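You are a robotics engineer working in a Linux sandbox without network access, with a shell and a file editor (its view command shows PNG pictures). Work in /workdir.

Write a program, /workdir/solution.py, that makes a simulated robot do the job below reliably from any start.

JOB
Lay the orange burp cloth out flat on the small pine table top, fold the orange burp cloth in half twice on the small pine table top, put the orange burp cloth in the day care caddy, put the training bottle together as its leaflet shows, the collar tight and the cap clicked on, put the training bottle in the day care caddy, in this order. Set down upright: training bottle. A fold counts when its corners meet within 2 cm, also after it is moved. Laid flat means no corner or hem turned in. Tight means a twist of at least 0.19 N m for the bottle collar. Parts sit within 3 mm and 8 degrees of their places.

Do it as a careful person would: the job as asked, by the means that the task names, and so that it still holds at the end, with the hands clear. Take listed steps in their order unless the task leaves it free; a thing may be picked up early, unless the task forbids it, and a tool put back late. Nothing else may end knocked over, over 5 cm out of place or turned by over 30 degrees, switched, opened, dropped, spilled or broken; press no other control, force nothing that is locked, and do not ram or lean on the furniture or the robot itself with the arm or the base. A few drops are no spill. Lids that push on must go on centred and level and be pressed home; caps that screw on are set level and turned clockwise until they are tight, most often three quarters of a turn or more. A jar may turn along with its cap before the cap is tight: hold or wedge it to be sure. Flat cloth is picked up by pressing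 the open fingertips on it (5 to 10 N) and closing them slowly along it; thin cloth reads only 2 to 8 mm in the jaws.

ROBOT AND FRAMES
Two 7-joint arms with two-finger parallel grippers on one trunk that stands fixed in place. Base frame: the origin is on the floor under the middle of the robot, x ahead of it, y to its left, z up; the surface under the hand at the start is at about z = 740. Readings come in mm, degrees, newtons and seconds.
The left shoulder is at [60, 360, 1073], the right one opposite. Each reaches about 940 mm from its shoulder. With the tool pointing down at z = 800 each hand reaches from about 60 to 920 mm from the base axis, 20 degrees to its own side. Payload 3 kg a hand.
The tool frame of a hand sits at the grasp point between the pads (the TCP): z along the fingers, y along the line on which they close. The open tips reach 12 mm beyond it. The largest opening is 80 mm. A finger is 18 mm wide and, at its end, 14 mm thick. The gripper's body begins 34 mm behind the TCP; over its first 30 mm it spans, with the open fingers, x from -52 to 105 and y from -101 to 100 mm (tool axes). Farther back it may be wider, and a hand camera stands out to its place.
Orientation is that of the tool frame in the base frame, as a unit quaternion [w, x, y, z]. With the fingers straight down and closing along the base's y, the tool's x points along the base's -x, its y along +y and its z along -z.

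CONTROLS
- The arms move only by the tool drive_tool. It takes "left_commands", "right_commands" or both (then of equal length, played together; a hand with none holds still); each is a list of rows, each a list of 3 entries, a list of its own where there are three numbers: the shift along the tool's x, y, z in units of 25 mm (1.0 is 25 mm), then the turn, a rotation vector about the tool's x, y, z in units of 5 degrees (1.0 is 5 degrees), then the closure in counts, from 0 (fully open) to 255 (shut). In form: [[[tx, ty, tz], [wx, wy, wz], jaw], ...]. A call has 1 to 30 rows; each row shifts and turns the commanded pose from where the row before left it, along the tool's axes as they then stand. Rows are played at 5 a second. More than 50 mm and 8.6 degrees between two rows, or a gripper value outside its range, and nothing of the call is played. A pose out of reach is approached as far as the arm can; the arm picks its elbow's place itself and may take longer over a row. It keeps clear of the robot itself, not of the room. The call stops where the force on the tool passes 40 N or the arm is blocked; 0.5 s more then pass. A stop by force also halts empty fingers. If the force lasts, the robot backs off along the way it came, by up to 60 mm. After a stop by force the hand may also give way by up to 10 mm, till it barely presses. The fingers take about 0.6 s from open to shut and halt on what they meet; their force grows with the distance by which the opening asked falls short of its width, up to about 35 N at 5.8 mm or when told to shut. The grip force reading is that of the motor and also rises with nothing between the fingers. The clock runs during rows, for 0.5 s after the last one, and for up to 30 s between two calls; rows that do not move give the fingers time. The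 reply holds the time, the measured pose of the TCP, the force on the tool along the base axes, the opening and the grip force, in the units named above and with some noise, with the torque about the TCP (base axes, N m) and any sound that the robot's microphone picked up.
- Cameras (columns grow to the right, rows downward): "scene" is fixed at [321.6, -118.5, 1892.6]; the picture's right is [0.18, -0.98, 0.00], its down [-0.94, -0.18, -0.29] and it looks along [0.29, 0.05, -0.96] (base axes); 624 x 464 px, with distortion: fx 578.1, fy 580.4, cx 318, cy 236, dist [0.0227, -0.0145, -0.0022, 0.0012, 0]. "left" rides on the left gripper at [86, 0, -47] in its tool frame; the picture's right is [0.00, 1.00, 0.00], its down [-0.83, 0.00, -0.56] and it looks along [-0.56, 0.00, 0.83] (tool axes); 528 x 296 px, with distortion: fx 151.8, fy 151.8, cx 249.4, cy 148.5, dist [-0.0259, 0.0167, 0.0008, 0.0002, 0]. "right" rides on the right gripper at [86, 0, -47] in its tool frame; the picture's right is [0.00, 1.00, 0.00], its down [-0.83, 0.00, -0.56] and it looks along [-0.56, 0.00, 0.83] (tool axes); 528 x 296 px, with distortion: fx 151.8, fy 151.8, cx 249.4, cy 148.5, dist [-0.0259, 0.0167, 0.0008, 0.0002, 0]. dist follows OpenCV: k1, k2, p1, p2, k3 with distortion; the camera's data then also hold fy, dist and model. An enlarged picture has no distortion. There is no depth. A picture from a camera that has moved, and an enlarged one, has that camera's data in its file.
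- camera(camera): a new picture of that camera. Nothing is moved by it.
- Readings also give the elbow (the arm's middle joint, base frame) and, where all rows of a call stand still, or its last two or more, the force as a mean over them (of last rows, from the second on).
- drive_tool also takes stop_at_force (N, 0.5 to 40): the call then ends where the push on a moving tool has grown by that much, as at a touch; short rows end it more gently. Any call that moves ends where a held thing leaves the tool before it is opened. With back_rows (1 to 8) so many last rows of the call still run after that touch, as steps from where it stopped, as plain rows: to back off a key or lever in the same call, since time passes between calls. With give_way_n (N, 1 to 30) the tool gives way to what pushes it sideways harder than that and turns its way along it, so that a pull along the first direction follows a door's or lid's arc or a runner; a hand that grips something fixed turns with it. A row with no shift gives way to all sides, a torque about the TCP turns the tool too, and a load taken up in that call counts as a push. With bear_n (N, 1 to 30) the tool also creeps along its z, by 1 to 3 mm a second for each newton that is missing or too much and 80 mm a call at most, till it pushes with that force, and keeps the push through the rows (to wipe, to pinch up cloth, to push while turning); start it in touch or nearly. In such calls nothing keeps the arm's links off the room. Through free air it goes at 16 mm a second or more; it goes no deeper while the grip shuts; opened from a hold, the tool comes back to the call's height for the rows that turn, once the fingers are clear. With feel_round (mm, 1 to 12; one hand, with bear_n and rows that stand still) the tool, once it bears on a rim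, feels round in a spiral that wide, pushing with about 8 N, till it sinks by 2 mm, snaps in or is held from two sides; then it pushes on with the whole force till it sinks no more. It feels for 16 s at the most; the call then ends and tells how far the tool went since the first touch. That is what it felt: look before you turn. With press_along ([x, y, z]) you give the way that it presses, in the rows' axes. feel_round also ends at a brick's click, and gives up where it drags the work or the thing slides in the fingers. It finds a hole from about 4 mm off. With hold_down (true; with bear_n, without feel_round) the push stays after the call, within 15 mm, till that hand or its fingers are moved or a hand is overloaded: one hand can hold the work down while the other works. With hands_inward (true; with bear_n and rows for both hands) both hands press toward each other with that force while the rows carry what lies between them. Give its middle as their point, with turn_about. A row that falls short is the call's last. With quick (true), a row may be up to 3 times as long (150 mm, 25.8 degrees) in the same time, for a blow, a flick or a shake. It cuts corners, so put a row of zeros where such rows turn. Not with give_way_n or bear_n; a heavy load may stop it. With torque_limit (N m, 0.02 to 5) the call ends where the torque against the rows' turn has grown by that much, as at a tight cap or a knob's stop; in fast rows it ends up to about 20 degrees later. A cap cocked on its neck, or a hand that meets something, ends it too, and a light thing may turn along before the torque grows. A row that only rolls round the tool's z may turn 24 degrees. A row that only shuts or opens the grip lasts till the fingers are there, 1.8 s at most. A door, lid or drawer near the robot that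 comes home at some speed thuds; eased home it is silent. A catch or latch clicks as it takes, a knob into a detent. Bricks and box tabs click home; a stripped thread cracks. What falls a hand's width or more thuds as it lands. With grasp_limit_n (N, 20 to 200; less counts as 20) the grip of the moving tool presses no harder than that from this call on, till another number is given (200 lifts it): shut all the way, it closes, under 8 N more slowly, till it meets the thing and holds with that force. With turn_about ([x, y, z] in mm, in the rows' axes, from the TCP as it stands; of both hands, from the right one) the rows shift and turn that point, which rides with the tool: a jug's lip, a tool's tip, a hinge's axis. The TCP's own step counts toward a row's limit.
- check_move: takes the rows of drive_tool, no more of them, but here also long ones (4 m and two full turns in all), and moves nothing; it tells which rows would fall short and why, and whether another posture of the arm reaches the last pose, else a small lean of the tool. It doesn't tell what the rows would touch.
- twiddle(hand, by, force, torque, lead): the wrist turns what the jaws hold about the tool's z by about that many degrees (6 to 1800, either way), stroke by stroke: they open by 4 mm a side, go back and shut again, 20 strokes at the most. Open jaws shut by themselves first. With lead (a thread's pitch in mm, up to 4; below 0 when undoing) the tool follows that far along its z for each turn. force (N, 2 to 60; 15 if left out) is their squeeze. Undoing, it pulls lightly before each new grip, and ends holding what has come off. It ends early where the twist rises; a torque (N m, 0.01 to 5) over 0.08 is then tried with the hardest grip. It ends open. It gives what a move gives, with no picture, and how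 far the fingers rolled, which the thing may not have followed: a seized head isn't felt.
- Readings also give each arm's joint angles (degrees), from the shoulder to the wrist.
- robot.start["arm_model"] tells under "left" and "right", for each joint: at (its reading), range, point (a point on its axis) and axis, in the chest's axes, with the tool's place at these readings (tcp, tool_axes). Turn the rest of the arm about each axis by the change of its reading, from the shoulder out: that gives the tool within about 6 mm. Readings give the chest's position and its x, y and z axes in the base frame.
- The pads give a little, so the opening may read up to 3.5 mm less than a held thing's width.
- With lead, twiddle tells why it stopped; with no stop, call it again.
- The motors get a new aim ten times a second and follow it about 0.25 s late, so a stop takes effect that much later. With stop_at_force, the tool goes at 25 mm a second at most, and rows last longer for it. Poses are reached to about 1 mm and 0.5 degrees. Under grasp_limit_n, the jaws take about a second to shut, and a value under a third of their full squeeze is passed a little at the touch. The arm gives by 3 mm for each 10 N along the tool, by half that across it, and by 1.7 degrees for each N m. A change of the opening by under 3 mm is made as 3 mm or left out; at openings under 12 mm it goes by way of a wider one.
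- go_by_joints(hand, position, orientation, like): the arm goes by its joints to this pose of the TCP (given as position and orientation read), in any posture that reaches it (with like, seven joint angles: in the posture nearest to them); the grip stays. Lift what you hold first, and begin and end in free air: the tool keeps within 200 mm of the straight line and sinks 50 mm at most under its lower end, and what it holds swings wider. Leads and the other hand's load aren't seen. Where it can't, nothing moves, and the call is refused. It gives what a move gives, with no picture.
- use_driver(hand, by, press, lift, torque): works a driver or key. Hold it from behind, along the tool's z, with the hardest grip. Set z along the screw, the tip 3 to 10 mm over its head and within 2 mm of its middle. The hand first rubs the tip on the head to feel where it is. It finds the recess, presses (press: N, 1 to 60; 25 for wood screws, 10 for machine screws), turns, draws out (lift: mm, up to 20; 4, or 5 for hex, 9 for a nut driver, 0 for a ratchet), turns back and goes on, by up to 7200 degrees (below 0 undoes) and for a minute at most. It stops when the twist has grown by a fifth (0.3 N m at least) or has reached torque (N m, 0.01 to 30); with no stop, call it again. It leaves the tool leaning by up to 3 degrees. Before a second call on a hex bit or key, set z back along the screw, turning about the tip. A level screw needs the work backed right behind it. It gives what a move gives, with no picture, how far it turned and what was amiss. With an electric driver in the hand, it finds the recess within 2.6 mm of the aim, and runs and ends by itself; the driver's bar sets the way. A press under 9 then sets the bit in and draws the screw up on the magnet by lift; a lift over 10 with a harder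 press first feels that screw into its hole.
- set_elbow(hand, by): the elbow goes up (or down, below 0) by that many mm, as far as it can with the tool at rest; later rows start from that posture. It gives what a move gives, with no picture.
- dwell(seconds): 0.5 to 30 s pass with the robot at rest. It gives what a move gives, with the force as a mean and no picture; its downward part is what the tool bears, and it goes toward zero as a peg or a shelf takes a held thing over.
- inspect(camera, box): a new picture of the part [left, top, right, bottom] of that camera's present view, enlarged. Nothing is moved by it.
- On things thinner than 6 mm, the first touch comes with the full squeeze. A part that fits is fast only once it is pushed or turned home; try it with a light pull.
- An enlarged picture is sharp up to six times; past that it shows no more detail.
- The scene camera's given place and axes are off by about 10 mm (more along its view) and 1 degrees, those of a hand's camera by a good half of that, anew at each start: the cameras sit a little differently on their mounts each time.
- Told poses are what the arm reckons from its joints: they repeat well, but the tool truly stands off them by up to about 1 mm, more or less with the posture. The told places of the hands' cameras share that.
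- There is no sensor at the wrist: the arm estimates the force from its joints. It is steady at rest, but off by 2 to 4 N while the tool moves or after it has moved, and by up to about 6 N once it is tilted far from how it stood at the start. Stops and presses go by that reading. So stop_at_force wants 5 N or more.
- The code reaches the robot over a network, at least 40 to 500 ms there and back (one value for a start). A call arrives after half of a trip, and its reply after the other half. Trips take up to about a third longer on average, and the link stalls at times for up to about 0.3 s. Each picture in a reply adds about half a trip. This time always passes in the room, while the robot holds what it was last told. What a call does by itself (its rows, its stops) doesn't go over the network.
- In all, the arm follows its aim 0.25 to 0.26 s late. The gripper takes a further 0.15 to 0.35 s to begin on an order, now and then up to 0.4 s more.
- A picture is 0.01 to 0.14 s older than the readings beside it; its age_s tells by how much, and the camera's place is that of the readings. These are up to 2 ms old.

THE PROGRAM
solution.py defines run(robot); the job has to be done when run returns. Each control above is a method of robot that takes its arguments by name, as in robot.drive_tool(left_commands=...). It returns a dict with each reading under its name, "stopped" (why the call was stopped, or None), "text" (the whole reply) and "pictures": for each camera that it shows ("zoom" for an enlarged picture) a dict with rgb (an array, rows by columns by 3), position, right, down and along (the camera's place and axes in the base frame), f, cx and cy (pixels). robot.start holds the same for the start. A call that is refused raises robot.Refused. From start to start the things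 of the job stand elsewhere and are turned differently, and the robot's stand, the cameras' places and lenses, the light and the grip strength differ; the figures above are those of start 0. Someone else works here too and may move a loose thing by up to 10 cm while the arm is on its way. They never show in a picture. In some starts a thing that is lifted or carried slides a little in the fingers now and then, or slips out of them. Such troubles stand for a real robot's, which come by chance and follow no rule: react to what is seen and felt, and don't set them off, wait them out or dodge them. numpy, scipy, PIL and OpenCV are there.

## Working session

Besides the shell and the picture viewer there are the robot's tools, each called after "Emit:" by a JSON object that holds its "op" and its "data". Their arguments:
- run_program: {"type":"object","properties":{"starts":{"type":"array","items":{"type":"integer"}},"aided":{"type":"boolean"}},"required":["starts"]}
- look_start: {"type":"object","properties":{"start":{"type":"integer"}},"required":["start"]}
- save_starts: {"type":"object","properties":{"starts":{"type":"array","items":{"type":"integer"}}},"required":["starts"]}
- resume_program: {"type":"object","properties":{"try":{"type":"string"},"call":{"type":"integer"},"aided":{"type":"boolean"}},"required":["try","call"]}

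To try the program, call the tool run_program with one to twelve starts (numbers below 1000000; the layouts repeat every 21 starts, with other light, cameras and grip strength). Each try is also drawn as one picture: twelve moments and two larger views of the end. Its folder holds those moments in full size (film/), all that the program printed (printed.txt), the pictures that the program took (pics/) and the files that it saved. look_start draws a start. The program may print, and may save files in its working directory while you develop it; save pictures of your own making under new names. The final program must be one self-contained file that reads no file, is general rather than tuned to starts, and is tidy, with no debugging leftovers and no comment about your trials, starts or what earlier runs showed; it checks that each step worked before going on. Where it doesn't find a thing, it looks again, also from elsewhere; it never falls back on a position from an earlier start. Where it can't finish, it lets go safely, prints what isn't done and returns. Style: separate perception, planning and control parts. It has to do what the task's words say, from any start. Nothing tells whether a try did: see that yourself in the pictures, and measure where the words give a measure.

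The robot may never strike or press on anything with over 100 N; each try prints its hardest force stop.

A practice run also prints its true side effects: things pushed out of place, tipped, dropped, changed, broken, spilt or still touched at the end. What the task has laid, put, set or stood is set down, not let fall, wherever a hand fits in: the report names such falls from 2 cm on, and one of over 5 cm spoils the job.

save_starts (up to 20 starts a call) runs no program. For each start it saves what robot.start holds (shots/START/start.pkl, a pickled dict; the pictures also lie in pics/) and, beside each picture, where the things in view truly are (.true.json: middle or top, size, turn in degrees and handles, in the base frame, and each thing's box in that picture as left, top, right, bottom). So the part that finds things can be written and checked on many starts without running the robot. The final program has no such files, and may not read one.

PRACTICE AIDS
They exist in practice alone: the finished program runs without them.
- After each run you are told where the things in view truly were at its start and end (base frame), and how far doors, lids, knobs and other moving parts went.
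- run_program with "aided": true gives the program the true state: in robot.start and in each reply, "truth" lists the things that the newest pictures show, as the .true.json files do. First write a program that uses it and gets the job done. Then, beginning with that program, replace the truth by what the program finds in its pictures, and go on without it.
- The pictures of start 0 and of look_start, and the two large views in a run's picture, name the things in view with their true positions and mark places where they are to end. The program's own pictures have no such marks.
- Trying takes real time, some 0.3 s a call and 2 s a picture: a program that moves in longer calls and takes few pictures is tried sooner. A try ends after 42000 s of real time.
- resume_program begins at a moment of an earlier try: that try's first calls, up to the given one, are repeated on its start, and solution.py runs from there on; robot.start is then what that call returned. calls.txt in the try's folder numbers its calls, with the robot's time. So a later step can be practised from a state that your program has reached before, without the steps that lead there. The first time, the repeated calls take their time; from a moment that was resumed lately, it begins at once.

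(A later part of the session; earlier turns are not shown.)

```bash
cd /workdir; cat src/30_vision.py; cat src/50_planning.py | head -200
```

```text
# ======================================================================================
# Perception: cameras and colours
# ======================================================================================

@dataclass(frozen=True)
class Colour:
    """A sector in the plane of log(red/green) and log(blue/green), with the pine top at its origin."""
    hue: float
    spread: float
    weakest: float
    strongest: float = 9.0


def ramp(value, threshold, width):
    return np.clip(0.5 + (value - threshold) / width, 0, 1)


class Grid:
    """A level lattice of points over a rectangle; the first index runs along x, the second along y."""

    def __init__(self, low, high, pitch):
        self.low, self.pitch = np.array(low, float), pitch
        steps = [np.arange(a, b, pitch) for a, b in zip(low, high)]
        self.xy = np.stack(np.meshgrid(*steps, indexing="ij"), -1)

    @classmethod
    def around(cls, centre, half, pitch):
        return cls(np.asarray(centre)[:2] - half, np.asarray(centre)[:2] + half + pitch / 2, pitch)

    def locate(self, pixels):
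        """Positions of OpenCV's (column, row) points in an image over this grid."""
        return self.low + self.pitch * np.asarray(pixels, float).reshape(-1, 2)[:, ::-1]

    def best(self, scores):
        """The position and the value of the highest score."""
        index = np.unravel_index(np.nan_to_num(scores, nan=-1e9).argmax(), scores.shape)
        return self.xy[index], scores[index]


class View:
    """A hand camera's picture. mount is the camera's error of place and turn, wood the pine top's tint."""

    def __init__(self, picture, mount=np.zeros(6), wood=np.zeros(2)):
        told = np.array([picture["right"], picture["down"], picture["along"]], float)
        self.axes = Rotation.from_rotvec(mount[3:], degrees=True).as_matrix() @ told
        self.centre = picture["pose"][:3] - (TCP_IN_CAMERA + mount[:3]) @ self.axes
        self.focal = np.array([picture["f"], picture.get("fy", picture["f"])], float)
        self.principal = np.array([picture["cx"], picture["cy"]], float)
        self.distortion = np.array(picture.get("dist", np.zeros(5)), float)
        self.rgb, self.wood = np.asarray(picture["rgb"], np.float32), wood

    @cached_property
    def log_colour(self):
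        return np.log(cv2.GaussianBlur(self.rgb, (0, 0), 0.7) + 6.0)

    @cached_property
    def tint(self):
        return (self.log_colour[..., [0, 2]] - self.log_colour[..., [1]] - self.wood).astype(np.float32)

    def likeness(self, colour):
        """For each pixel, from 0 to 1, how well it has that colour."""
        strength = np.linalg.norm(self.tint, axis=2)
        off_hue = np.abs(wrap(np.degrees(np.arctan2(self.tint[..., 1], self.tint[..., 0])) - colour.hue))
        return (ramp(strength, colour.weakest, colour.weakest) * ramp(-strength, -colour.strongest, 0.15)
                * ramp(-off_hue, -colour.spread, 15.0))

    @cached_property
    def wooden(self):
        """For each pixel, from 0 to 1, how well it looks like the pine top."""
        tinted = ramp(-np.linalg.norm(self.tint, axis=2), -0.16, 0.1)
        light = self.log_colour[..., 1]
        usual = np.percentile(light[tinted >= min(0.5, tinted.max())], 70)
        return tinted * ramp(light, usual - 0.4, 0.5)

    @cached_property
    def cloth(self):
        """For each pixel, from 0 to 1, how well it looks like the cloth: redder than pine, whatever its sheen."""
        red, blue = self.tint[..., 0], self.tint[..., 1]
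        redness = red + 0.38 * blue
        glaring = ramp(np.exp(self.log_colour[..., 0]), 215, 20) * self.likeness(Colour(-55, 35, 0.2))
        return np.maximum(ramp(redness, 0.095, 0.08) * ramp(-redness, -0.5, 0.1) * ramp(-blue, -0.28, 0.1), glaring)

    def project(self, xy, z):
        """Pixels of the points xy (..., 2) at height z; far off the picture for points that are out of view."""
        local = (xy - self.centre[:2]) @ self.axes[:, :2].T + np.multiply.outer(z - self.centre[2], self.axes[:, 2])
        depth = np.maximum(local[..., 2], 1e-3)
        x, y = np.clip(local[..., 0] / depth, -3, 3), np.clip(local[..., 1] / depth, -3, 3)
        k1, k2, p1, p2, k3 = self.distortion
        r2 = x * x + y * y
        gain = 1 + r2 * (k1 + r2 * (k2 + r2 * k3))
        bent = np.stack([x * gain + 2 * p1 * x * y + p2 * (r2 + 2 * x * x),
                         y * gain + p1 * (r2 + 2 * y * y) + 2 * p2 * x * y], -1)
        return bent * self.focal + self.principal

    def sample(self, image, xy, z=TABLE_Z, lowest=BEYOND_FINGERS):
        """The values of image at the points xy (..., 2) at height z; NaN where the camera cannot see them."""
        pixels = self.project(xy, z).astype(np.float32)
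        rows = max(1, int(self.principal[1] + lowest * self.focal[1]))
        values = cv2.remap(np.ascontiguousarray(image[:rows], np.float32), pixels.reshape(-1, pixels.shape[-2], 2),
                           None, cv2.INTER_LINEAR, borderValue=(np.nan,) * 4)
        return values.reshape(pixels.shape[:-1] + image.shape[2:])


def find_wood_tint(pictures):
    """The commonest warm tint straight under the camera, which is that of the pine top."""
    views = [View(picture) for picture in pictures]
    tints = np.concatenate([v.sample(v.tint, Grid.around(v.centre + [120, 0, 0], 250, 4.0).xy).reshape(-1, 2)
                            for v in views])
    tints = tints[np.isfinite(tints[:, 0])]
    warm = tints[(tints[:, 1] < -0.18) & (tints[:, 0] < 0.36)]
    if len(warm) < 500:
        raise Trouble("a hand camera does not see the pine table")
    tint = np.median(warm, axis=0)
    for _ in range(5):
        tint = np.mean(tints[np.linalg.norm(tints - tint, axis=1) < 0.1], axis=0)
    return tint


def blur_within(values, valid, sigma):
    weight = cv2.GaussianBlur(valid.astype(np.float32), (0, 0), sigma)
    return cv2.GaussianBlur(np.where(valid, values, 0).astype(np.float32), (0, 0), sigma) / (weight + 1e-6)


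def find_mount_shift(pictures):
    """How far the black finger pads stand off their usual place before the camera, in pictures of the open hand."""
    top, left = int(pictures[0]["cy"]) + 15, int(pictures[0]["cx"]) - 135
    bright = np.max([np.mean(p["rgb"], axis=2) for p in pictures], axis=0)[top:top + 115, left:left + 270]
    dark = ndimage.binary_opening(bright < 0.47 * np.median(bright), iterations=2)
    blobs = sorted(cv2.findContours(dark.astype(np.uint8), cv2.RETR_EXTERNAL, cv2.CHAIN_APPROX_NONE)[0],
                   key=cv2.contourArea)[-2:]
    if len(blobs) < 2 or cv2.contourArea(blobs[0]) < 350:
        raise Trouble("a hand camera does not see its finger pads")
    moments = [cv2.moments(cv2.convexHull(blob)) for blob in blobs]
    pixels = np.array([[m["m10"] / m["m00"] + left, m["m01"] / m["m00"] + top] for m in moments])
    view = View(pictures[0])
    slopes = cv2.undistortPoints((pixels - view.principal)[:, None] / view.focal, np.eye(3), view.distortion)[:, 0]
    depth = PAD_SPACING / np.linalg.norm(slopes[0] - slopes[1])
    return depth * np.append(slopes.mean(0), 1.0) - PADS_IN_CAMERA


def plane_motion(picture, xy):
    """How the table points xy seem to move for each degree that the camera is turned on its mount, (..., 2, 3)."""
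    view = View(picture)
    rays = np.dstack([xy - view.centre[:2], np.full(xy.shape[:2], TABLE_Z - view.centre[2])]) @ view.axes.T
    columns = []
    for change in np.eye(6)[3:] * 0.1:
        moved = View(picture, change)
        aims = rays @ moved.axes
        seen_at = moved.centre[:2] + aims[..., :2] * (TABLE_Z - moved.centre[2]) / aims[..., 2:]
        columns.append((seen_at - xy) / 0.1)
    return np.stack(columns, -1)


def find_mount_error(pictures, wood):
    """How the camera really sits on its hand; its turn is the one at which the table looks alike from all poses."""
    views = [View(picture, wood=wood) for picture in pictures]
    grid = Grid.around(views[0].centre + [100, 0, 0], 360, 3.0)
    motions = [plane_motion(picture, grid.xy) for picture in pictures]
    prior = np.eye(3) / 0.6 ** 2
    mount = np.append(find_mount_shift(pictures), np.zeros(3))
    for sigma in (4, 4, 4, 2, 2, 2, 1, 1, 1, 1):
        details, slopes, usable = [], [], []
        for picture, view in zip(pictures, views):
            planes = View(picture, mount).sample(np.dstack([view.tint, view.log_colour[..., 1]]), grid.xy)
            wooden = np.linalg.norm(planes[..., :2], axis=2) < 0.17
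            if sigma > 2:
                valid, values = np.isfinite(planes[..., 0]), wooden * 0.3
                near_wood = cv2.GaussianBlur(wooden.astype(np.float32), (0, 0), 3 * sigma) > 0.6
            else:
                valid, values = ndimage.binary_erosion(wooden, iterations=2), planes[..., 2]
                near_wood = valid
            details.append(blur_within(values, valid, sigma) - blur_within(values, valid, 3 * sigma))
            slopes.append(np.stack(np.gradient(details[-1], grid.pitch), -1))
            usable.append(ndimage.binary_erosion(valid, iterations=2 * sigma) & near_wood)
        normal, pull = np.zeros((3, 3)), np.zeros(3)
        for a, b in combinations(range(len(pictures)), 2):
            both = usable[a] & usable[b]
            if both.sum() < 100:
                continue
            miss = (details[a] - details[b])[both]
            change = np.einsum("ni,nij->nj", (slopes[a] + slopes[b])[both] / 2, motions[a][both] - motions[b][both])
            weight = 1 / (miss ** 2 + 4 * np.median(miss ** 2) + 1e-9) / (4 * sigma ** 2)
            normal += change.T @ (change * weight[:, None])
            pull += change.T @ (miss * weight)
        mount[3:] += np.linalg.solve(normal + prior, pull - prior @ mount[3:])
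    return mount


class Eyes:
    """Takes calibrated pictures with the hand cameras."""

    SIZE = np.array([528, 296])

    def __init__(self, robot, arms):
        self.robot, self.arms = robot, arms
        self.calibration = {}

    def picture(self, hand, box=None):
        reply = self.robot.camera(camera=hand) if box is None else self.robot.inspect(camera=hand, box=box)
        return {**reply["pictures"][hand if box is None else "zoom"], "pose": self.arms.pose(hand)}

    def calibrate(self, hand, pictures):
        """Learns a camera from pictures of the table; returns them as views."""
        wood = find_wood_tint(pictures)
        self.calibration[hand] = (find_mount_error(pictures, wood), wood, pictures[0])
        return [View(picture, *self.calibration[hand][:2]) for picture in pictures]

    def look(self, hand, xy=None, half=None, heights=(TABLE_Z,)):
        """The whole view, or the part of it that holds a rectangle about xy at these heights."""
        mount, wood, sample = self.calibration[hand]
        if xy is None:
            return View(self.picture(hand), mount, wood)
        here = self.arms.pose(hand)
        right, down, along = CAMERA_AXES @ tool_axes(here).T
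        whole = View({**sample, "pose": here, "right": right, "down": down, "along": along}, mount)
        corners = np.asarray(xy) + half * np.array([[1, 1], [1, -1], [-1, 1], [-1, -1]])
        pixels = np.clip(np.concatenate([whole.project(corners, z) for z in heights]), 0, self.SIZE)
        size = self.SIZE * np.clip(np.max(np.ptp(pixels, axis=0) / self.SIZE), 1 / 6, 1)
        low = np.clip((pixels.min(0) + pixels.max(0) - size) / 2, 0, self.SIZE - size)
        return View(self.picture(hand, [int(v) for v in (*low, *(low + size))]), mount, wood)


# ======================================================================================
# Planning
# ======================================================================================

NEAREST, FARTHEST, YAW_RANGE = 225.0, 700.0, 157.0
SAFE_Z, CROSSING_Z, HOVER_Z, ON_CLOTH_Z = 1090.0, 950.0, 850.0, 753.0
PITCHES = (0, 7, -7, 14, -14, 20, -20, 27, 34)
REST = {LEFT: pose((400, 380), SAFE_Z, -90), RIGHT: pose((570, -320), SAFE_Z, 90)}


@dataclass(frozen=True)
class Grip:
    """How a part is held: the TCP's height over its base, its width there, and the opening before the hold."""
    height: float
    width: float
    opening: float


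GRIPS = {BOTTLE: Grip(92, 41.5, 66), BAND: Grip(23, 64, 80), RING: Grip(13.5, 59, 78), VENT: Grip(27, 22, 42),
         NIPPLE: Grip(35.5, 10.5, 40), COLLAR: Grip(22, 52.5, 72), CAP: Grip(28, 46, 66), WHOLE: Grip(124, 51, 72)}


def stretch(hand, hand_pose):
    """The distance from the shoulder to the wrist."""
    along = tool_axes(hand_pose)[:, 2]
    flange = hand_pose[:3] - 207 * along - SHOULDER[hand]
    return np.linalg.norm(flange - 88 * unit(flange - (flange @ along) * along))


def in_reach(hand, *poses, nearest=NEAREST):
    return all(nearest <= stretch(hand, p) <= FARTHEST and abs(p[3] - middle_yaw(hand, p)) <= YAW_RANGE + 0.1
               for p in poses)


def within_yaw_range(hand, hand_pose):
    middle = middle_yaw(hand, hand_pose)
    return pose(hand_pose, hand_pose[2], np.clip(hand_pose[3], middle - YAW_RANGE, middle + YAW_RANGE), hand_pose[4:])


def plan_lookout(hand, camera_xy, distance, yaw, tilt):
    """The pose for a view from straight over camera_xy, or of the same spot from as near as the arm reaches."""
    outward = unit(np.asarray(camera_xy) - SHOULDER[hand][:2])
    for offset in np.outer(sorted(range(-400, 300, 10), key=abs), outward):
        squint = np.degrees(np.arctan(offset @ heading(yaw) / distance))
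        goal = within_yaw_range(hand, camera_over([*(camera_xy + offset), TABLE_Z], distance, yaw, tilt + squint))
        if NEAREST <= stretch(hand, goal) <= FARTHEST - 10:
            return goal
    raise Trouble("a place on the table is out of the cameras' reach")


def between(start, goal, step=25.0, turn=10.0):
    """Poses along the straight way from start to goal, without start."""
    change = goal - start
    count = int(np.ceil(max(np.linalg.norm(change[:3]) / step, (abs(change[3]) + np.hypot(*change[4:])) / turn, 1)))
    return [start + change * i / count for i in range(1, count + 1)]


def hand_boxes(opening, load=None):
    """The hand, and the part that it holds, as boxes in the tool's axes: (low corner, high corner)."""
    half = opening / 2
    boxes = [((-9, -half - 14, -12), (9, half + 14, TIP)), ((-11, -half - 34, -34), (11, half + 34, -12)),
             ((-32, -101, -100), (32, 101, -34)), ((-52, -45, -100), (110, 45, -34)), ((-60, -60, -300), (60, 60, -100))]
    if load:
        boxes.append(((-load.span, -load.span, GRIPS[load].height - load.height),
                      (load.span, load.span, GRIPS[load].height)))
    return np.array(boxes, float)


def clearance(points, poses, boxes):
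    """The least distance between the obstacle points and the hand's boxes at any of the poses."""
    least = np.inf
    for hand_pose in poses:
        near = points[np.linalg.norm(points[:, :2] - hand_pose[:2], axis=1) < 220]
        local = ((near - hand_pose[:3]) @ tool_axes(hand_pose))[:, None]
        gaps = np.maximum(np.maximum(boxes[:, 0] - local, local - boxes[:, 1]), 0)
        least = min(least, np.linalg.norm(gaps, axis=2).min(initial=np.inf))
    return least


def first_clear(hand, ways, points, boxes):
    """The first of the ways, each a list of poses, that is within reach and clear of the obstacle points, or None."""
    for way in ways:
        track = [way[0], *(p for a, b in zip(way, way[1:]) for p in between(a, b))]
        if in_reach(hand, *way, nearest=190.0) and clearance(points, track, boxes) > 4:
            return way
    return None


@dataclass
class Scene:
    """Where things are: places holds the parts that stand on the table, fitted those that are on the bottle."""
    table: Box
    caddy: Box
    leaflet: Box
    places: dict
    fitted: tuple = ()
    handles: float = 0.0

    @property
    def stack_top(self):
        return max([TABLE_Z + BOTTLE.height] + [SEAT_Z[part] + part.height for part in self.fitted if part is not RING])

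    def marks(self, part):
        """The parts, with their base heights, by which a thing that stands on the table is best seen."""
        on_it = self.fitted if part in (BOTTLE, WHOLE) else ()
        return [(mark, SEAT_Z[mark]) for mark in (BAND, RING) if mark in on_it] or [(part, TABLE_Z)]

    def ring_z(self, part):
        """The height of the handle ring if it is, or is on, that part."""
        return dict(self.marks(part)).get(RING)

    @property
    def front(self):
        return self.table.low[0]

    def obstacles(self, without=()):
        """Points on everything that a hand could run into."""
        line = np.linspace(-1, 1, 23)
        rim = np.concatenate([self.caddy.point(a, b) for a, b in ((line, 1), (line, -1), (1, line), (-1, line))])
        layers = [(rim, CADDY_RIM_Z), (rim, TABLE_Z + 30)]
        layers += [(self.leaflet.point(depth, line), TABLE_Z + LEAFLET_HEIGHT * (1 - abs(depth)))
                   for depth in np.linspace(-1, 0.4, 15)]
        next_door = np.c_[self.table.centre[0] + line * TABLE_SIZE[0] / 2, np.full(len(line), self.table.high[1])]
        layers += [(next_door + [0, aside], TABLE_Z + 36) for aside in (35, 70, 105)]
        layers += [(next_door[14:] + [0, 125], TABLE_Z + height) for height in range(60, 280, 40)]
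        circle = heading(np.arange(0.0, 360.0, 20.0)).T
        for part, place in self.places.items():
            if part in without:
                continue
            layers += [(place + radius * circle, TABLE_Z + height) for radius, height in part.profile]
            if part in (BOTTLE, WHOLE):
                layers += [(place + 30 * circle, z) for z in np.linspace(TABLE_Z + 20, self.stack_top, 6)]
            if self.ring_z(part):
                layers += [(place + np.outer([-radius, radius], heading(self.handles)), self.ring_z(part) + height)
                           for radius, height in ((42, 6), (55, 16), (58, 34))]
        return np.concatenate([np.c_[xy, np.full(len(xy), z)] for xy, z in layers])


def plan_route(scene, hand, start, goal, boxes, without=()):
    """Waypoints up or down, across and on to goal: as low as is clear, if need be by the lane before the leaflet."""
    points, lane = scene.obstacles(without), scene.leaflet.low[0] - 130
    low, high = sorted((start[2], goal[2]))
    usual, top = np.clip(CROSSING_Z, low, high), max(high, SAFE_Z)
    for z in [*np.arange(usual, top, 20.0), top, *np.arange(usual - 20, CROSSING_Z - 20, -20.0)]:
        first, last = (pose(p, z, p[3], p[4:]) for p in (start, goal))
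        if max(stretch(hand, first), stretch(hand, last)) > FARTHEST + 3:
            continue
        detour = [shifted(p, dx=min(0.0, lane - p[0])) for p in (first, last)]
        for way in ([first, last], [first, *detour, last]):
            if clearance(points, [p for a, b in zip(way, way[1:]) for p in between(a, b)], boxes) > 10:
                return [*way, goal]
    return [*(pose(p, top, p[3], p[4:]) for p in (start, goal)), goal]


def gripping(place, z, yaw, pitch):
    """A pose whose wrist leans about the jaw axis only, so that an upright part stays upright at any yaw."""
    return pose(place, z, yaw, pitch * heading(yaw))


def plan_grasp(scene, hand, part, place, near_yaw, pitches=PITCHES, handles=None):
    """The pose in which to take a part from place, or to leave it there, and its clearance; None if out of reach."""
    points, boxes = scene.obstacles([part]), hand_boxes(GRIPS[part].opening)
    z, options = TABLE_Z + GRIPS[part].height, []
    for pitch in pitches:
        for yaw in middle_yaw(hand, place) + np.arange(-150.0, 151.0, 10.0):
            grasp = gripping(place, z + 0.15 * abs(pitch), yaw, pitch)
            askew = 0.0 if handles is None else abs(wrap(yaw - handles, period=180.0))
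            if askew <= 35 and in_reach(hand, grasp, shifted(grasp, dz=100), nearest=190.0):
                room = clearance(points, [grasp, shifted(grasp, dz=40)], boxes)
                cost = -min(room, 8) * 3 - min(room, 25) + abs(pitch) + 0.02 * abs(yaw - near_yaw) + 0.1 * askew
                options.append((cost, grasp, room))
        if options and pitch == 0 and min(options, key=lambda option: option[0])[2] > 8:
            break
    return min(options, key=lambda option: option[0])[1:] if options else None


def plan_flat_cloth(scene):
    """Where the cloth is to lie flat: square to the table, between the caddy, the leaflet and the front edge."""
    x = min(max(540.0, scene.front + 170), scene.leaflet.low[0] - CLOTH_SIZE[0] / 2 - 50)
    return Box(np.array([x, scene.caddy.high[1] + 42 + CLOTH_SIZE[1] / 2]), CLOTH_SIZE)


def cloth_zone_gap(scene, part, places):
    """How far a part at these places stays clear of all that the cloth and the hands sweep while folding."""
    flat = plan_flat_cloth(scene)
    low, high = np.array([scene.front - 100, flat.low[1]]), flat.high + 14
    gap = Box((low + high) / 2, high - low).distance(places)
    if part is not BOTTLE:
        return gap - part.span - 4
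    camera_lane = Box(np.array([flat.centre[0] + 20, flat.high[1]]), np.array([250.0, 190.0]))
    return np.minimum(gap - 85, camera_lane.distance(places) - part.span - 8)


def free_places(scene, part):
    """Places on the left half of the table with the room that a part would have there."""
    grid = Grid(scene.table.low + [45, 420], scene.table.high - [100, 35], 10.0)
    places = grid.xy.reshape(-1, 2)
    room = scene.leaflet.distance(places) - 110
```

```bash
cd /workdir; cat src/50_planning.py | tail -n +201; cat src/80_bottle.py
```

```text
    for other, place in scene.places.items():
        if other is not part:
            room = np.minimum(room, np.linalg.norm(places - place, axis=1) - other.span - part.span - 30 * (other is BOTTLE))
    distance = np.linalg.norm(places - SHOULDER[LEFT][:2], axis=1)
    easy = (distance > 315) & (distance < 760)
    return places[easy], room[easy]


def plan_parking(scene, part, keep_cloth_zone=True):
    """A free place for a part, near to where it stands."""
    places, room = free_places(scene, part)
    if keep_cloth_zone:
        room = np.where(cloth_zone_gap(scene, part, places) > 5, room, -np.inf)
    way = np.linalg.norm(places - scene.places[part], axis=1)
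    best = np.argmax(np.minimum(room, 40) - 0.04 * way)
    if room[best] < 5:
        raise Trouble(f"there is no room to set the {part.name} aside")
    return places[best]


def plan_bench(scene):
    """Where the bottle is put together: clear of everything and within easy reach of both hands."""
    places, room = free_places(scene, BOTTLE)
    wanted = np.array([max(scene.front + 110, 460.0), 0.0])
    return places[np.argmax(np.minimum(room, 70) - 0.2 * np.linalg.norm(places - wanted, axis=1))]


def plan_corner_pull(scene, hand, cloth, flat, index):
    """Where a hand's shut fingertips press on a corner and where they slide it; None if there is no room for that."""
    side = 1 if hand == LEFT else -1
    ends = [(c[index], unit(c[(index + 2) % 4] - c[index])) for c in (cloth.corners, flat.corners)]
    aside, back = np.array([0.0, -side]), unit(SHOULDER[hand][:2] - cloth.corners[index])
    leans = [np.zeros(2)] + [angle * way for angle in (8, 16, 22) for way in (aside, back, unit(aside + back))]
    choices = sorted(product(range(28, 70, 4), leans, (90, 45, 135, 0, -45)),
                     key=lambda choice: 2 * choice[0] + np.linalg.norm(choice[1]) + 20 * (choice[2] < 0))
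    ways = ([pose(corner + inset * inward, ON_CLOTH_Z + 0.15 * np.linalg.norm(lean), -side * yaw, lean)
             for corner, inward in ends] for inset, lean, yaw in choices)
    return first_clear(hand, ways, scene.obstacles(), hand_boxes(0.0))


def plan_spreading(scene, cloth, flat):
    """The next pull, hand -> way, on the diagonal that needs it most; by one hand if there is no room for two."""
    misses = np.linalg.norm(cloth.corners - flat.corners, axis=1)
    for right, left in sorted(((0, 2), (1, 3)), key=lambda pair: (
            np.linalg.norm(cloth.corners[pair[0]] - cloth.corners[pair[1]]) - misses[[*pair]].max())):
        ways = {hand: way for hand, index in ((LEFT, left), (RIGHT, right))
                if (way := plan_corner_pull(scene, hand, cloth, flat, index))}
        wrists = [way[0][:3] - 200 * tool_axes(way[0])[:, 2] for way in ways.values()]
        if len(ways) == 2 and np.linalg.norm(wrists[0] - wrists[1]) > 270:
            return ways
        for hand, (start, goal) in ways.items():
            if (goal - start)[:2] @ unit(start[:2] - cloth.corners.mean(0)) > 25:
                return {hand: [start, goal]}
    raise Trouble("there is no room for the hands at the cloth's corners")


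def plan_first_fold(scene, cloth):
    """For each hand, the pinch on the cloth's middle line, then the way that lays both halves down together."""
    middles = {RIGHT: cloth.corners[:2].mean(0), LEFT: cloth.corners[2:].mean(0)}
    across = unit(middles[LEFT] - middles[RIGHT])
    along, points, ways = turned(across, -90.0), scene.obstacles(), {}
    stations = ((0, 0), (0, 135), (-130, 135), (-130, 118), (-80, 98), (30, 30), (70, 11), (100, 19))
    for hand, outward in ((LEFT, across), (RIGHT, -across)):
        options = ([pose(middles[hand] + (ahead - 3) * along - inset * outward, ON_CLOTH_Z + 0.15 * lean + up,
                         bearing(-outward), -lean * outward) for ahead, up in stations]
                   for inset in (16, 24, 32) for lean in (0, 8, 16, 22))
        ways[hand] = first_clear(hand, options, points, hand_boxes(48.0))
        if ways[hand] is None:
            raise Trouble(f"there is no room for the {hand} hand at the cloth")
    return ways


def scooping(tip, roll, opening=0.0):
    """The pose, jaws along x and wrist leaning back by roll, that has the near finger's inner tip at tip."""
    result = pose(tip, tip[2], 90.0, (-roll, 0.0))
    result[:3] += tool_axes(result) @ [0.0, -opening / 2, -TIP]
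    return result


def plan_scoop(front, y, roll):
    """Places for the near fingertip: down before the table, in under the overhanging hems, up onto the top."""
    depth = FULL_OPENING * np.sin(np.radians(roll)) - 5
    stations = ((-39, 80), (-39, 0), (-35, -0.55 * depth), (-23, -0.83 * depth), (-7, -depth), (-4, -5), (0, 4),
                (7.5, 5))
    return [np.array([front + ahead, y, TABLE_Z + up]) for ahead, up in stations]


def plan_second_fold(held, goal):
    """The way on which the scooped hems roll over from the fingertips' place held to goal."""
    return [scooping(held + [15, 0, 31], 10), scooping(held + [60, 0, 52], -8), scooping(held + [130, 0, 52], -15),
            scooping(goal + [-50, 0, 23], 0), scooping(goal, 0)]


def plan_laying_in(caddy, hanging):
    """The way that lays the cloth, which hangs that far from the fingertips, along the far half of the caddy."""
    first = CADDY_SIZE[0] / 2 - CADDY_WALL - 30
    last = first - hanging - 15
    stations = ((first, 254), (first, hanging + 8), (first - 25, hanging - 15), (last + 20, 46), (last, 14),
                (last - 40, 14))
    return [pose(caddy.centre + turned([along, 16.0], caddy.yaw), CADDY_FLOOR_Z + up + TIP, 90 + caddy.yaw)
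            for along, up in stations]


def plan_standing_in(caddy, cloth):
    """The pose in which the right hand leaves the bottle in the caddy, between its near wall and the cloth."""
    wall = CADDY_WALL - CADDY_SIZE[0] / 2
    hems = turned(cloth.outline - caddy.centre, -caddy.yaw)[:, 0].min()
    place = caddy.centre + turned([np.clip((wall + hems) / 2, wall + 44, wall + 62), 0.0], caddy.yaw)
    for pitch in (0, 7, 14, 20):
        release = gripping(place, CADDY_FLOOR_Z + GRIPS[WHOLE].height + 0.15 * pitch, 0.0, pitch)
        if in_reach(RIGHT, release, shifted(release, dz=100)):
            break
    return release


# ======================================================================================
# The job: the bottle
# ======================================================================================

RELEASE_Z = {BAND: 782.5, RING: 817.5, VENT: 828.0, NIPPLE: 842.0, COLLAR: 830.0, CAP: 848.0}
TIGHT_Z = 855.7


class BottleWork:
    """Moves the bottle's parts with the left hand, puts them together, and packs the bottle with the right."""

    def __init__(self, station):
        self.station, self.arms, self.eyes, self.scene = station, station.arms, station.eyes, station.scene

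    # ---------------------------------------------------------------- taking and leaving parts

    def handles_on(self, part):
        return self.scene.handles if self.scene.ring_z(part) else None

    def hover_over(self, hand, part, pitches):
        """Brings the open hand over a part, looks again till the part is where it was thought; returns the grasp."""
        scene = self.scene
        for _ in range(5):
            place, handles = scene.places[part], scene.handles
            plan = plan_grasp(scene, hand, part, place, self.arms.pose(hand)[3], pitches, self.handles_on(part))
            if plan is None or plan[1] < 1:
                raise Trouble(f"the {part.name} cannot be reached")
            grasp = plan[0]
            self.station.travel(hand, shifted(grasp, dz=100), GRIPS[part].opening)
            if not self.station.sight(hand, part):
                self.station.locate_parts([part])
            elif np.linalg.norm(scene.places[part] - place) < 8 and abs(wrap(scene.handles - handles, 0, 180)) < 12:
                return pose(scene.places[part], grasp[2], grasp[3], grasp[4:])
        raise Trouble(f"the {part.name} could not be pinned down")

    def take(self, hand, part, pitches=PITCHES):
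        """Picks a part off the table; returns the pose in which it was gripped."""
        grip = GRIPS[part]
        for _ in range(3):
            grasp = self.hover_over(hand, part, pitches)
            above = max(TABLE_Z + part.height + TIP + 4 - grasp[2], 10.0)
            self.arms.move(hand, shifted(grasp, dz=above), step=25.0, tolerance=1.5)
            self.station.touch_down(hand, grasp[2], force=9.0, step=5.0)
            if self.arms.pose(hand)[2] < grasp[2] + 2.5:
                self.arms.set_opening([hand], 0.0, rows=3, grasp_limit_n=20)
                if abs(self.arms.opening(hand) - grip.width) < 4:
                    self.station.load[hand] = part
                    self.arms.move(hand, shifted(grasp, dz=14), step=7.0)
                    return grasp
            self.arms.set_opening([hand], grip.opening)
            self.station.lift([hand], 100)
        raise Trouble(f"the {part.name} could not be gripped")

    def offset_in_hand(self, view, part):
        """How far the held part seems to sit from its place between the fingers; raises Dropped if it is gone."""
        here, grip = self.arms.pose(LEFT), GRIPS[part]
        seen, score = find_upright([view], [(part, here[2] - grip.height)], here[:2] - 24, here[:2] + 25, WHOLE_PICTURE)
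        if self.arms.opening(LEFT) < 0.6 * grip.width:
            raise Dropped(f"the {part.name} slipped out of the hand")
        return np.linalg.norm(seen - here[:2]) if score > 0.1 else np.inf

    def set_down(self, part, place, pitch, handles):
        """Stands the held part on the table; handles is the bearing of the ring's handles less the hand's yaw."""
        plan = plan_grasp(self.scene, LEFT, part, place, self.arms.pose(LEFT)[3], [pitch])
        if plan is None:
            raise Trouble(f"there is no way to set the {part.name} down")
        self.station.travel(LEFT, shifted(plan[0], dz=16), step=25.0)
        self.station.touch_down(LEFT, plan[0][2] + 0.3, force=6.0, step=2.5)
        self.arms.set_opening([LEFT], GRIPS[part].opening)
        self.station.load[LEFT] = None
        self.scene.places[part] = place
        if part is RING:
            self.scene.handles = plan[0][3] + handles
        self.station.lift([LEFT], 100)

    def find_dropped(self, hand, part):
        self.station.load[hand] = None
        self.arms.set_opening([hand], FULL_OPENING)
        self.station.lift([hand], 60)
        self.station.locate_parts([part])

    def shift(self, part, choose_place):
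        """Moves a part to the place that choose_place gives, and sees that it stands there."""
        for _ in range(4):
            try:
                grasp = self.take(LEFT, part)
                self.set_down(part, choose_place(), grasp[4:] @ heading(grasp[3]), self.scene.handles - grasp[3])
                if self.station.sight(LEFT, part):
                    return
            except Dropped:
                pass
            self.find_dropped(LEFT, part)
        raise Trouble(f"the {part.name} could not be moved")

    def clear_cloth_zone(self):
        for part in sorted(PARTS, key=lambda p: -p.height):
            if cloth_zone_gap(self.scene, part, self.scene.places[part]) < 0:
                self.shift(part, lambda: plan_parking(self.scene, part))
        self.station.rest(LEFT)

    # ---------------------------------------------------------------- putting the bottle together

    def look_at_bottle(self):
        """Notes where the bottle stands under the hand; returns the view, or None if it is not there."""
        place = self.scene.places[BOTTLE]
        view = self.eyes.look(LEFT, place, 45.0, (TABLE_Z, self.arms.pose(LEFT)[2] + 10))
        return view if self.station.note_part([view], BOTTLE, place - 20, place + 21, 0.3) else None

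    def bring_over_bottle(self, part, yaw):
        """Carries the held part over the bottle; returns the pose there, or None if either of them has moved."""
        z = self.scene.stack_top + 22 + GRIPS[part].height
        for _ in range(3):
            place = self.scene.places[BOTTLE]
            self.station.travel(LEFT, pose(place, z, yaw), step=30.0)
            view = self.look_at_bottle()
            if view is None or self.offset_in_hand(view, part) > 2.5:
                return None
            if np.linalg.norm(self.scene.places[BOTTLE] - place) < 6:
                return pose(self.scene.places[BOTTLE], z, yaw)
        return None

    def lower_onto_bottle(self, part, over):
        """Lowers the held part to its seat; returns whether it got there."""
        z = RELEASE_Z[part] + GRIPS[part].height
        self.arms.move(LEFT, shifted(over, dz=-16), step=8.0, tolerance=1.0)
        self.station.touch_down(LEFT, z + 6, force=7.0, step=4.0)
        self.station.touch_down(LEFT, z, force=6.0, step=1.5)
        return self.arms.pose(LEFT)[2] < z + 2.5

    def look_from_above(self, yaw):
        """Looks at the bottle with the empty hand over it, and for it if it has been moved."""
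        for _ in range(3):
            self.station.travel(LEFT, pose(self.scene.places[BOTTLE], self.scene.stack_top + 70, yaw))
            view = self.look_at_bottle()
            if view is not None:
                return view
            self.station.locate_parts([BOTTLE])
        raise Trouble("the bottle was not found")

    def sits_right(self, part):
        """Whether a part that was let go sits on the bottle's axis at the height of its seat."""
        view = self.look_from_above(middle_yaw(LEFT, self.scene.places[BOTTLE]))
        axis = self.scene.places[BOTTLE]
        seen, score = find_upright([view], [(part, SEAT_Z[part])], axis - 12, axis + 13)
        return score > 0.2 and np.linalg.norm(seen - axis) < 3.0

    def fit(self, part):
        """Takes a part from the table and puts it on the bottle."""
        grip = GRIPS[part]
        for _ in range(5):
            try:
                upright = plan_grasp(self.scene, LEFT, part, self.scene.places[part], 0.0, [0], self.handles_on(part))
                if upright is None or upright[1] < 5:
                    self.shift(part, lambda: plan_parking(self.scene, part, keep_cloth_zone=False))
                grasp = self.take(LEFT, part, [0])
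                handles = self.scene.handles - grasp[3]
                middle = middle_yaw(LEFT, self.scene.places[BOTTLE])
                over = self.bring_over_bottle(part, middle + (150.0 if part is COLLAR else 0.0))
                if over is not None and self.lower_onto_bottle(part, over):
                    break
                self.station.lift([LEFT], max(10.0, self.scene.stack_top + 22 + grip.height - self.arms.pose(LEFT)[2]))
                self.set_down(part, self.scene.places[part], 0.0, handles)
            except Dropped:
                self.find_dropped(LEFT, part)
            self.look_from_above(middle_yaw(LEFT, self.scene.places[BOTTLE]))
        else:
            raise Trouble(f"the {part.name} could not be put on the bottle")
        del self.scene.places[part]
        self.station.load[LEFT] = None
        if part is COLLAR:
            self.arms.hold([LEFT], 3, bear_n=10)
            self.roll(300.0, 12.0, bear_n=10)
            self.arms.hold([LEFT], 2, bear_n=3)
        self.arms.set_opening([LEFT], grip.width + (7 if part is COLLAR else 16))
        self.scene.fitted += (part,)
        self.station.lift([LEFT], self.scene.stack_top + 30 - self.arms.pose(LEFT)[2])
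        if part is COLLAR:
            self.screw_collar_tight()
        if part is CAP:
            self.press_cap_home()
        if not self.sits_right(part):
            raise Trouble(f"the {part.name} does not sit right on the bottle")

    def roll(self, degrees, per_row, **options):
        """Turns the left hand clockwise, seen from above; returns why it stopped, or None."""
        rows = int(np.ceil(degrees / per_row))
        return self.arms.drive({LEFT: [((0, 0, 0), (0, 0, degrees / rows), 0.0)] * rows}, **options)

    def screw_collar_tight(self):
        """Twists the collar by its boss under a 30 N press till the bottle turns along, which takes about 0.35 N m."""
        yaw = middle_yaw(LEFT, self.scene.places[BOTTLE]) + 75.0
        self.look_from_above(yaw)
        for _ in range(8):
            place, handles = self.scene.places[BOTTLE], self.scene.handles
            self.arms.asked_opening[LEFT] = 50.0
            self.arms.move(LEFT, pose(place, 884.0, yaw), step=20.0, tolerance=1.5)
            self.station.touch_down(LEFT, TIGHT_Z + 7, force=7.0, step=5.0)
            self.arms.hold([LEFT], 3, bear_n=6)
            self.arms.set_opening([LEFT], 0.0, rows=2, grasp_limit_n=200)
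            self.arms.hold([LEFT], 5, bear_n=30)
            stopped = self.roll(140.0, 5.0, bear_n=30, torque_limit=1.0)
            pressed, z = self.arms.readings["left_force"][2] > 24 and not stopped, self.arms.pose(LEFT)[2]
            self.arms.hold([LEFT], 3, bear_n=4)
            self.arms.set_opening([LEFT], 54.0)
            self.station.lift([LEFT], 40.0)
            self.look_from_above(yaw)
            if pressed and wrap(handles - self.scene.handles, 70.0, 180.0) > 25:
                if z > TIGHT_Z + 2.6:
                    raise Trouble("the collar has jammed on its thread")
                return
        raise Trouble("the collar did not come tight")

    def press_cap_home(self):
        """Presses on the cap with the shut fingertips till it clicks."""
        home = SEAT_Z[CAP] + CAP.height + TIP
        here = self.arms.pose(LEFT)
        self.arms.set_opening([LEFT], 0.0)
        self.arms.move(LEFT, pose(here, home + 14, here[3]), step=8.0)
        for force in (8, 18, 30, 30):
            self.arms.hold([LEFT], 5, bear_n=force)
        clicked = self.arms.pose(LEFT)[2] < home + 2
        self.station.lift([LEFT], 50)
        if not clicked:
            raise Trouble("the cap did not click on")

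    def assemble(self):
        self.station.rest(RIGHT)
        self.shift(BOTTLE, lambda: plan_bench(self.scene))
        for part in PARTS[1:]:
            self.fit(part)
        self.scene.places[WHOLE] = self.scene.places.pop(BOTTLE)

    # ---------------------------------------------------------------- packing it

    def pack(self):
        """Lifts the finished bottle by the foot of its cap and stands it in the caddy."""
        station = self.station
        for _ in range(3):
            station.rest(LEFT)
            station.locate_caddy()
            release = plan_standing_in(self.scene.caddy, station.look_into_caddy())
            try:
                self.take(RIGHT, WHOLE, [release[4]])
                station.travel(RIGHT, shifted(release, dz=CADDY_RIM_Z + 20 - CADDY_FLOOR_Z), step=20.0)
                self.arms.move(RIGHT, shifted(release, dz=30), step=12.0)
                station.touch_down(RIGHT, release[2] + 8, force=6.0, step=5.0)
                station.touch_down(RIGHT, release[2] - 4, force=5.0, step=1.5)
                break
            except Dropped:
                self.find_dropped(RIGHT, WHOLE)
        else:
            raise Trouble("the bottle could not be carried to the caddy")
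        self.arms.set_opening([RIGHT], GRIPS[WHOLE].opening)
        station.load[RIGHT] = None
        station.lift([RIGHT], 110)
        self.scene.places[WHOLE] = release[:2]
        if not station.sight(RIGHT, WHOLE):
            raise Trouble("the bottle does not stand upright in the caddy")
```

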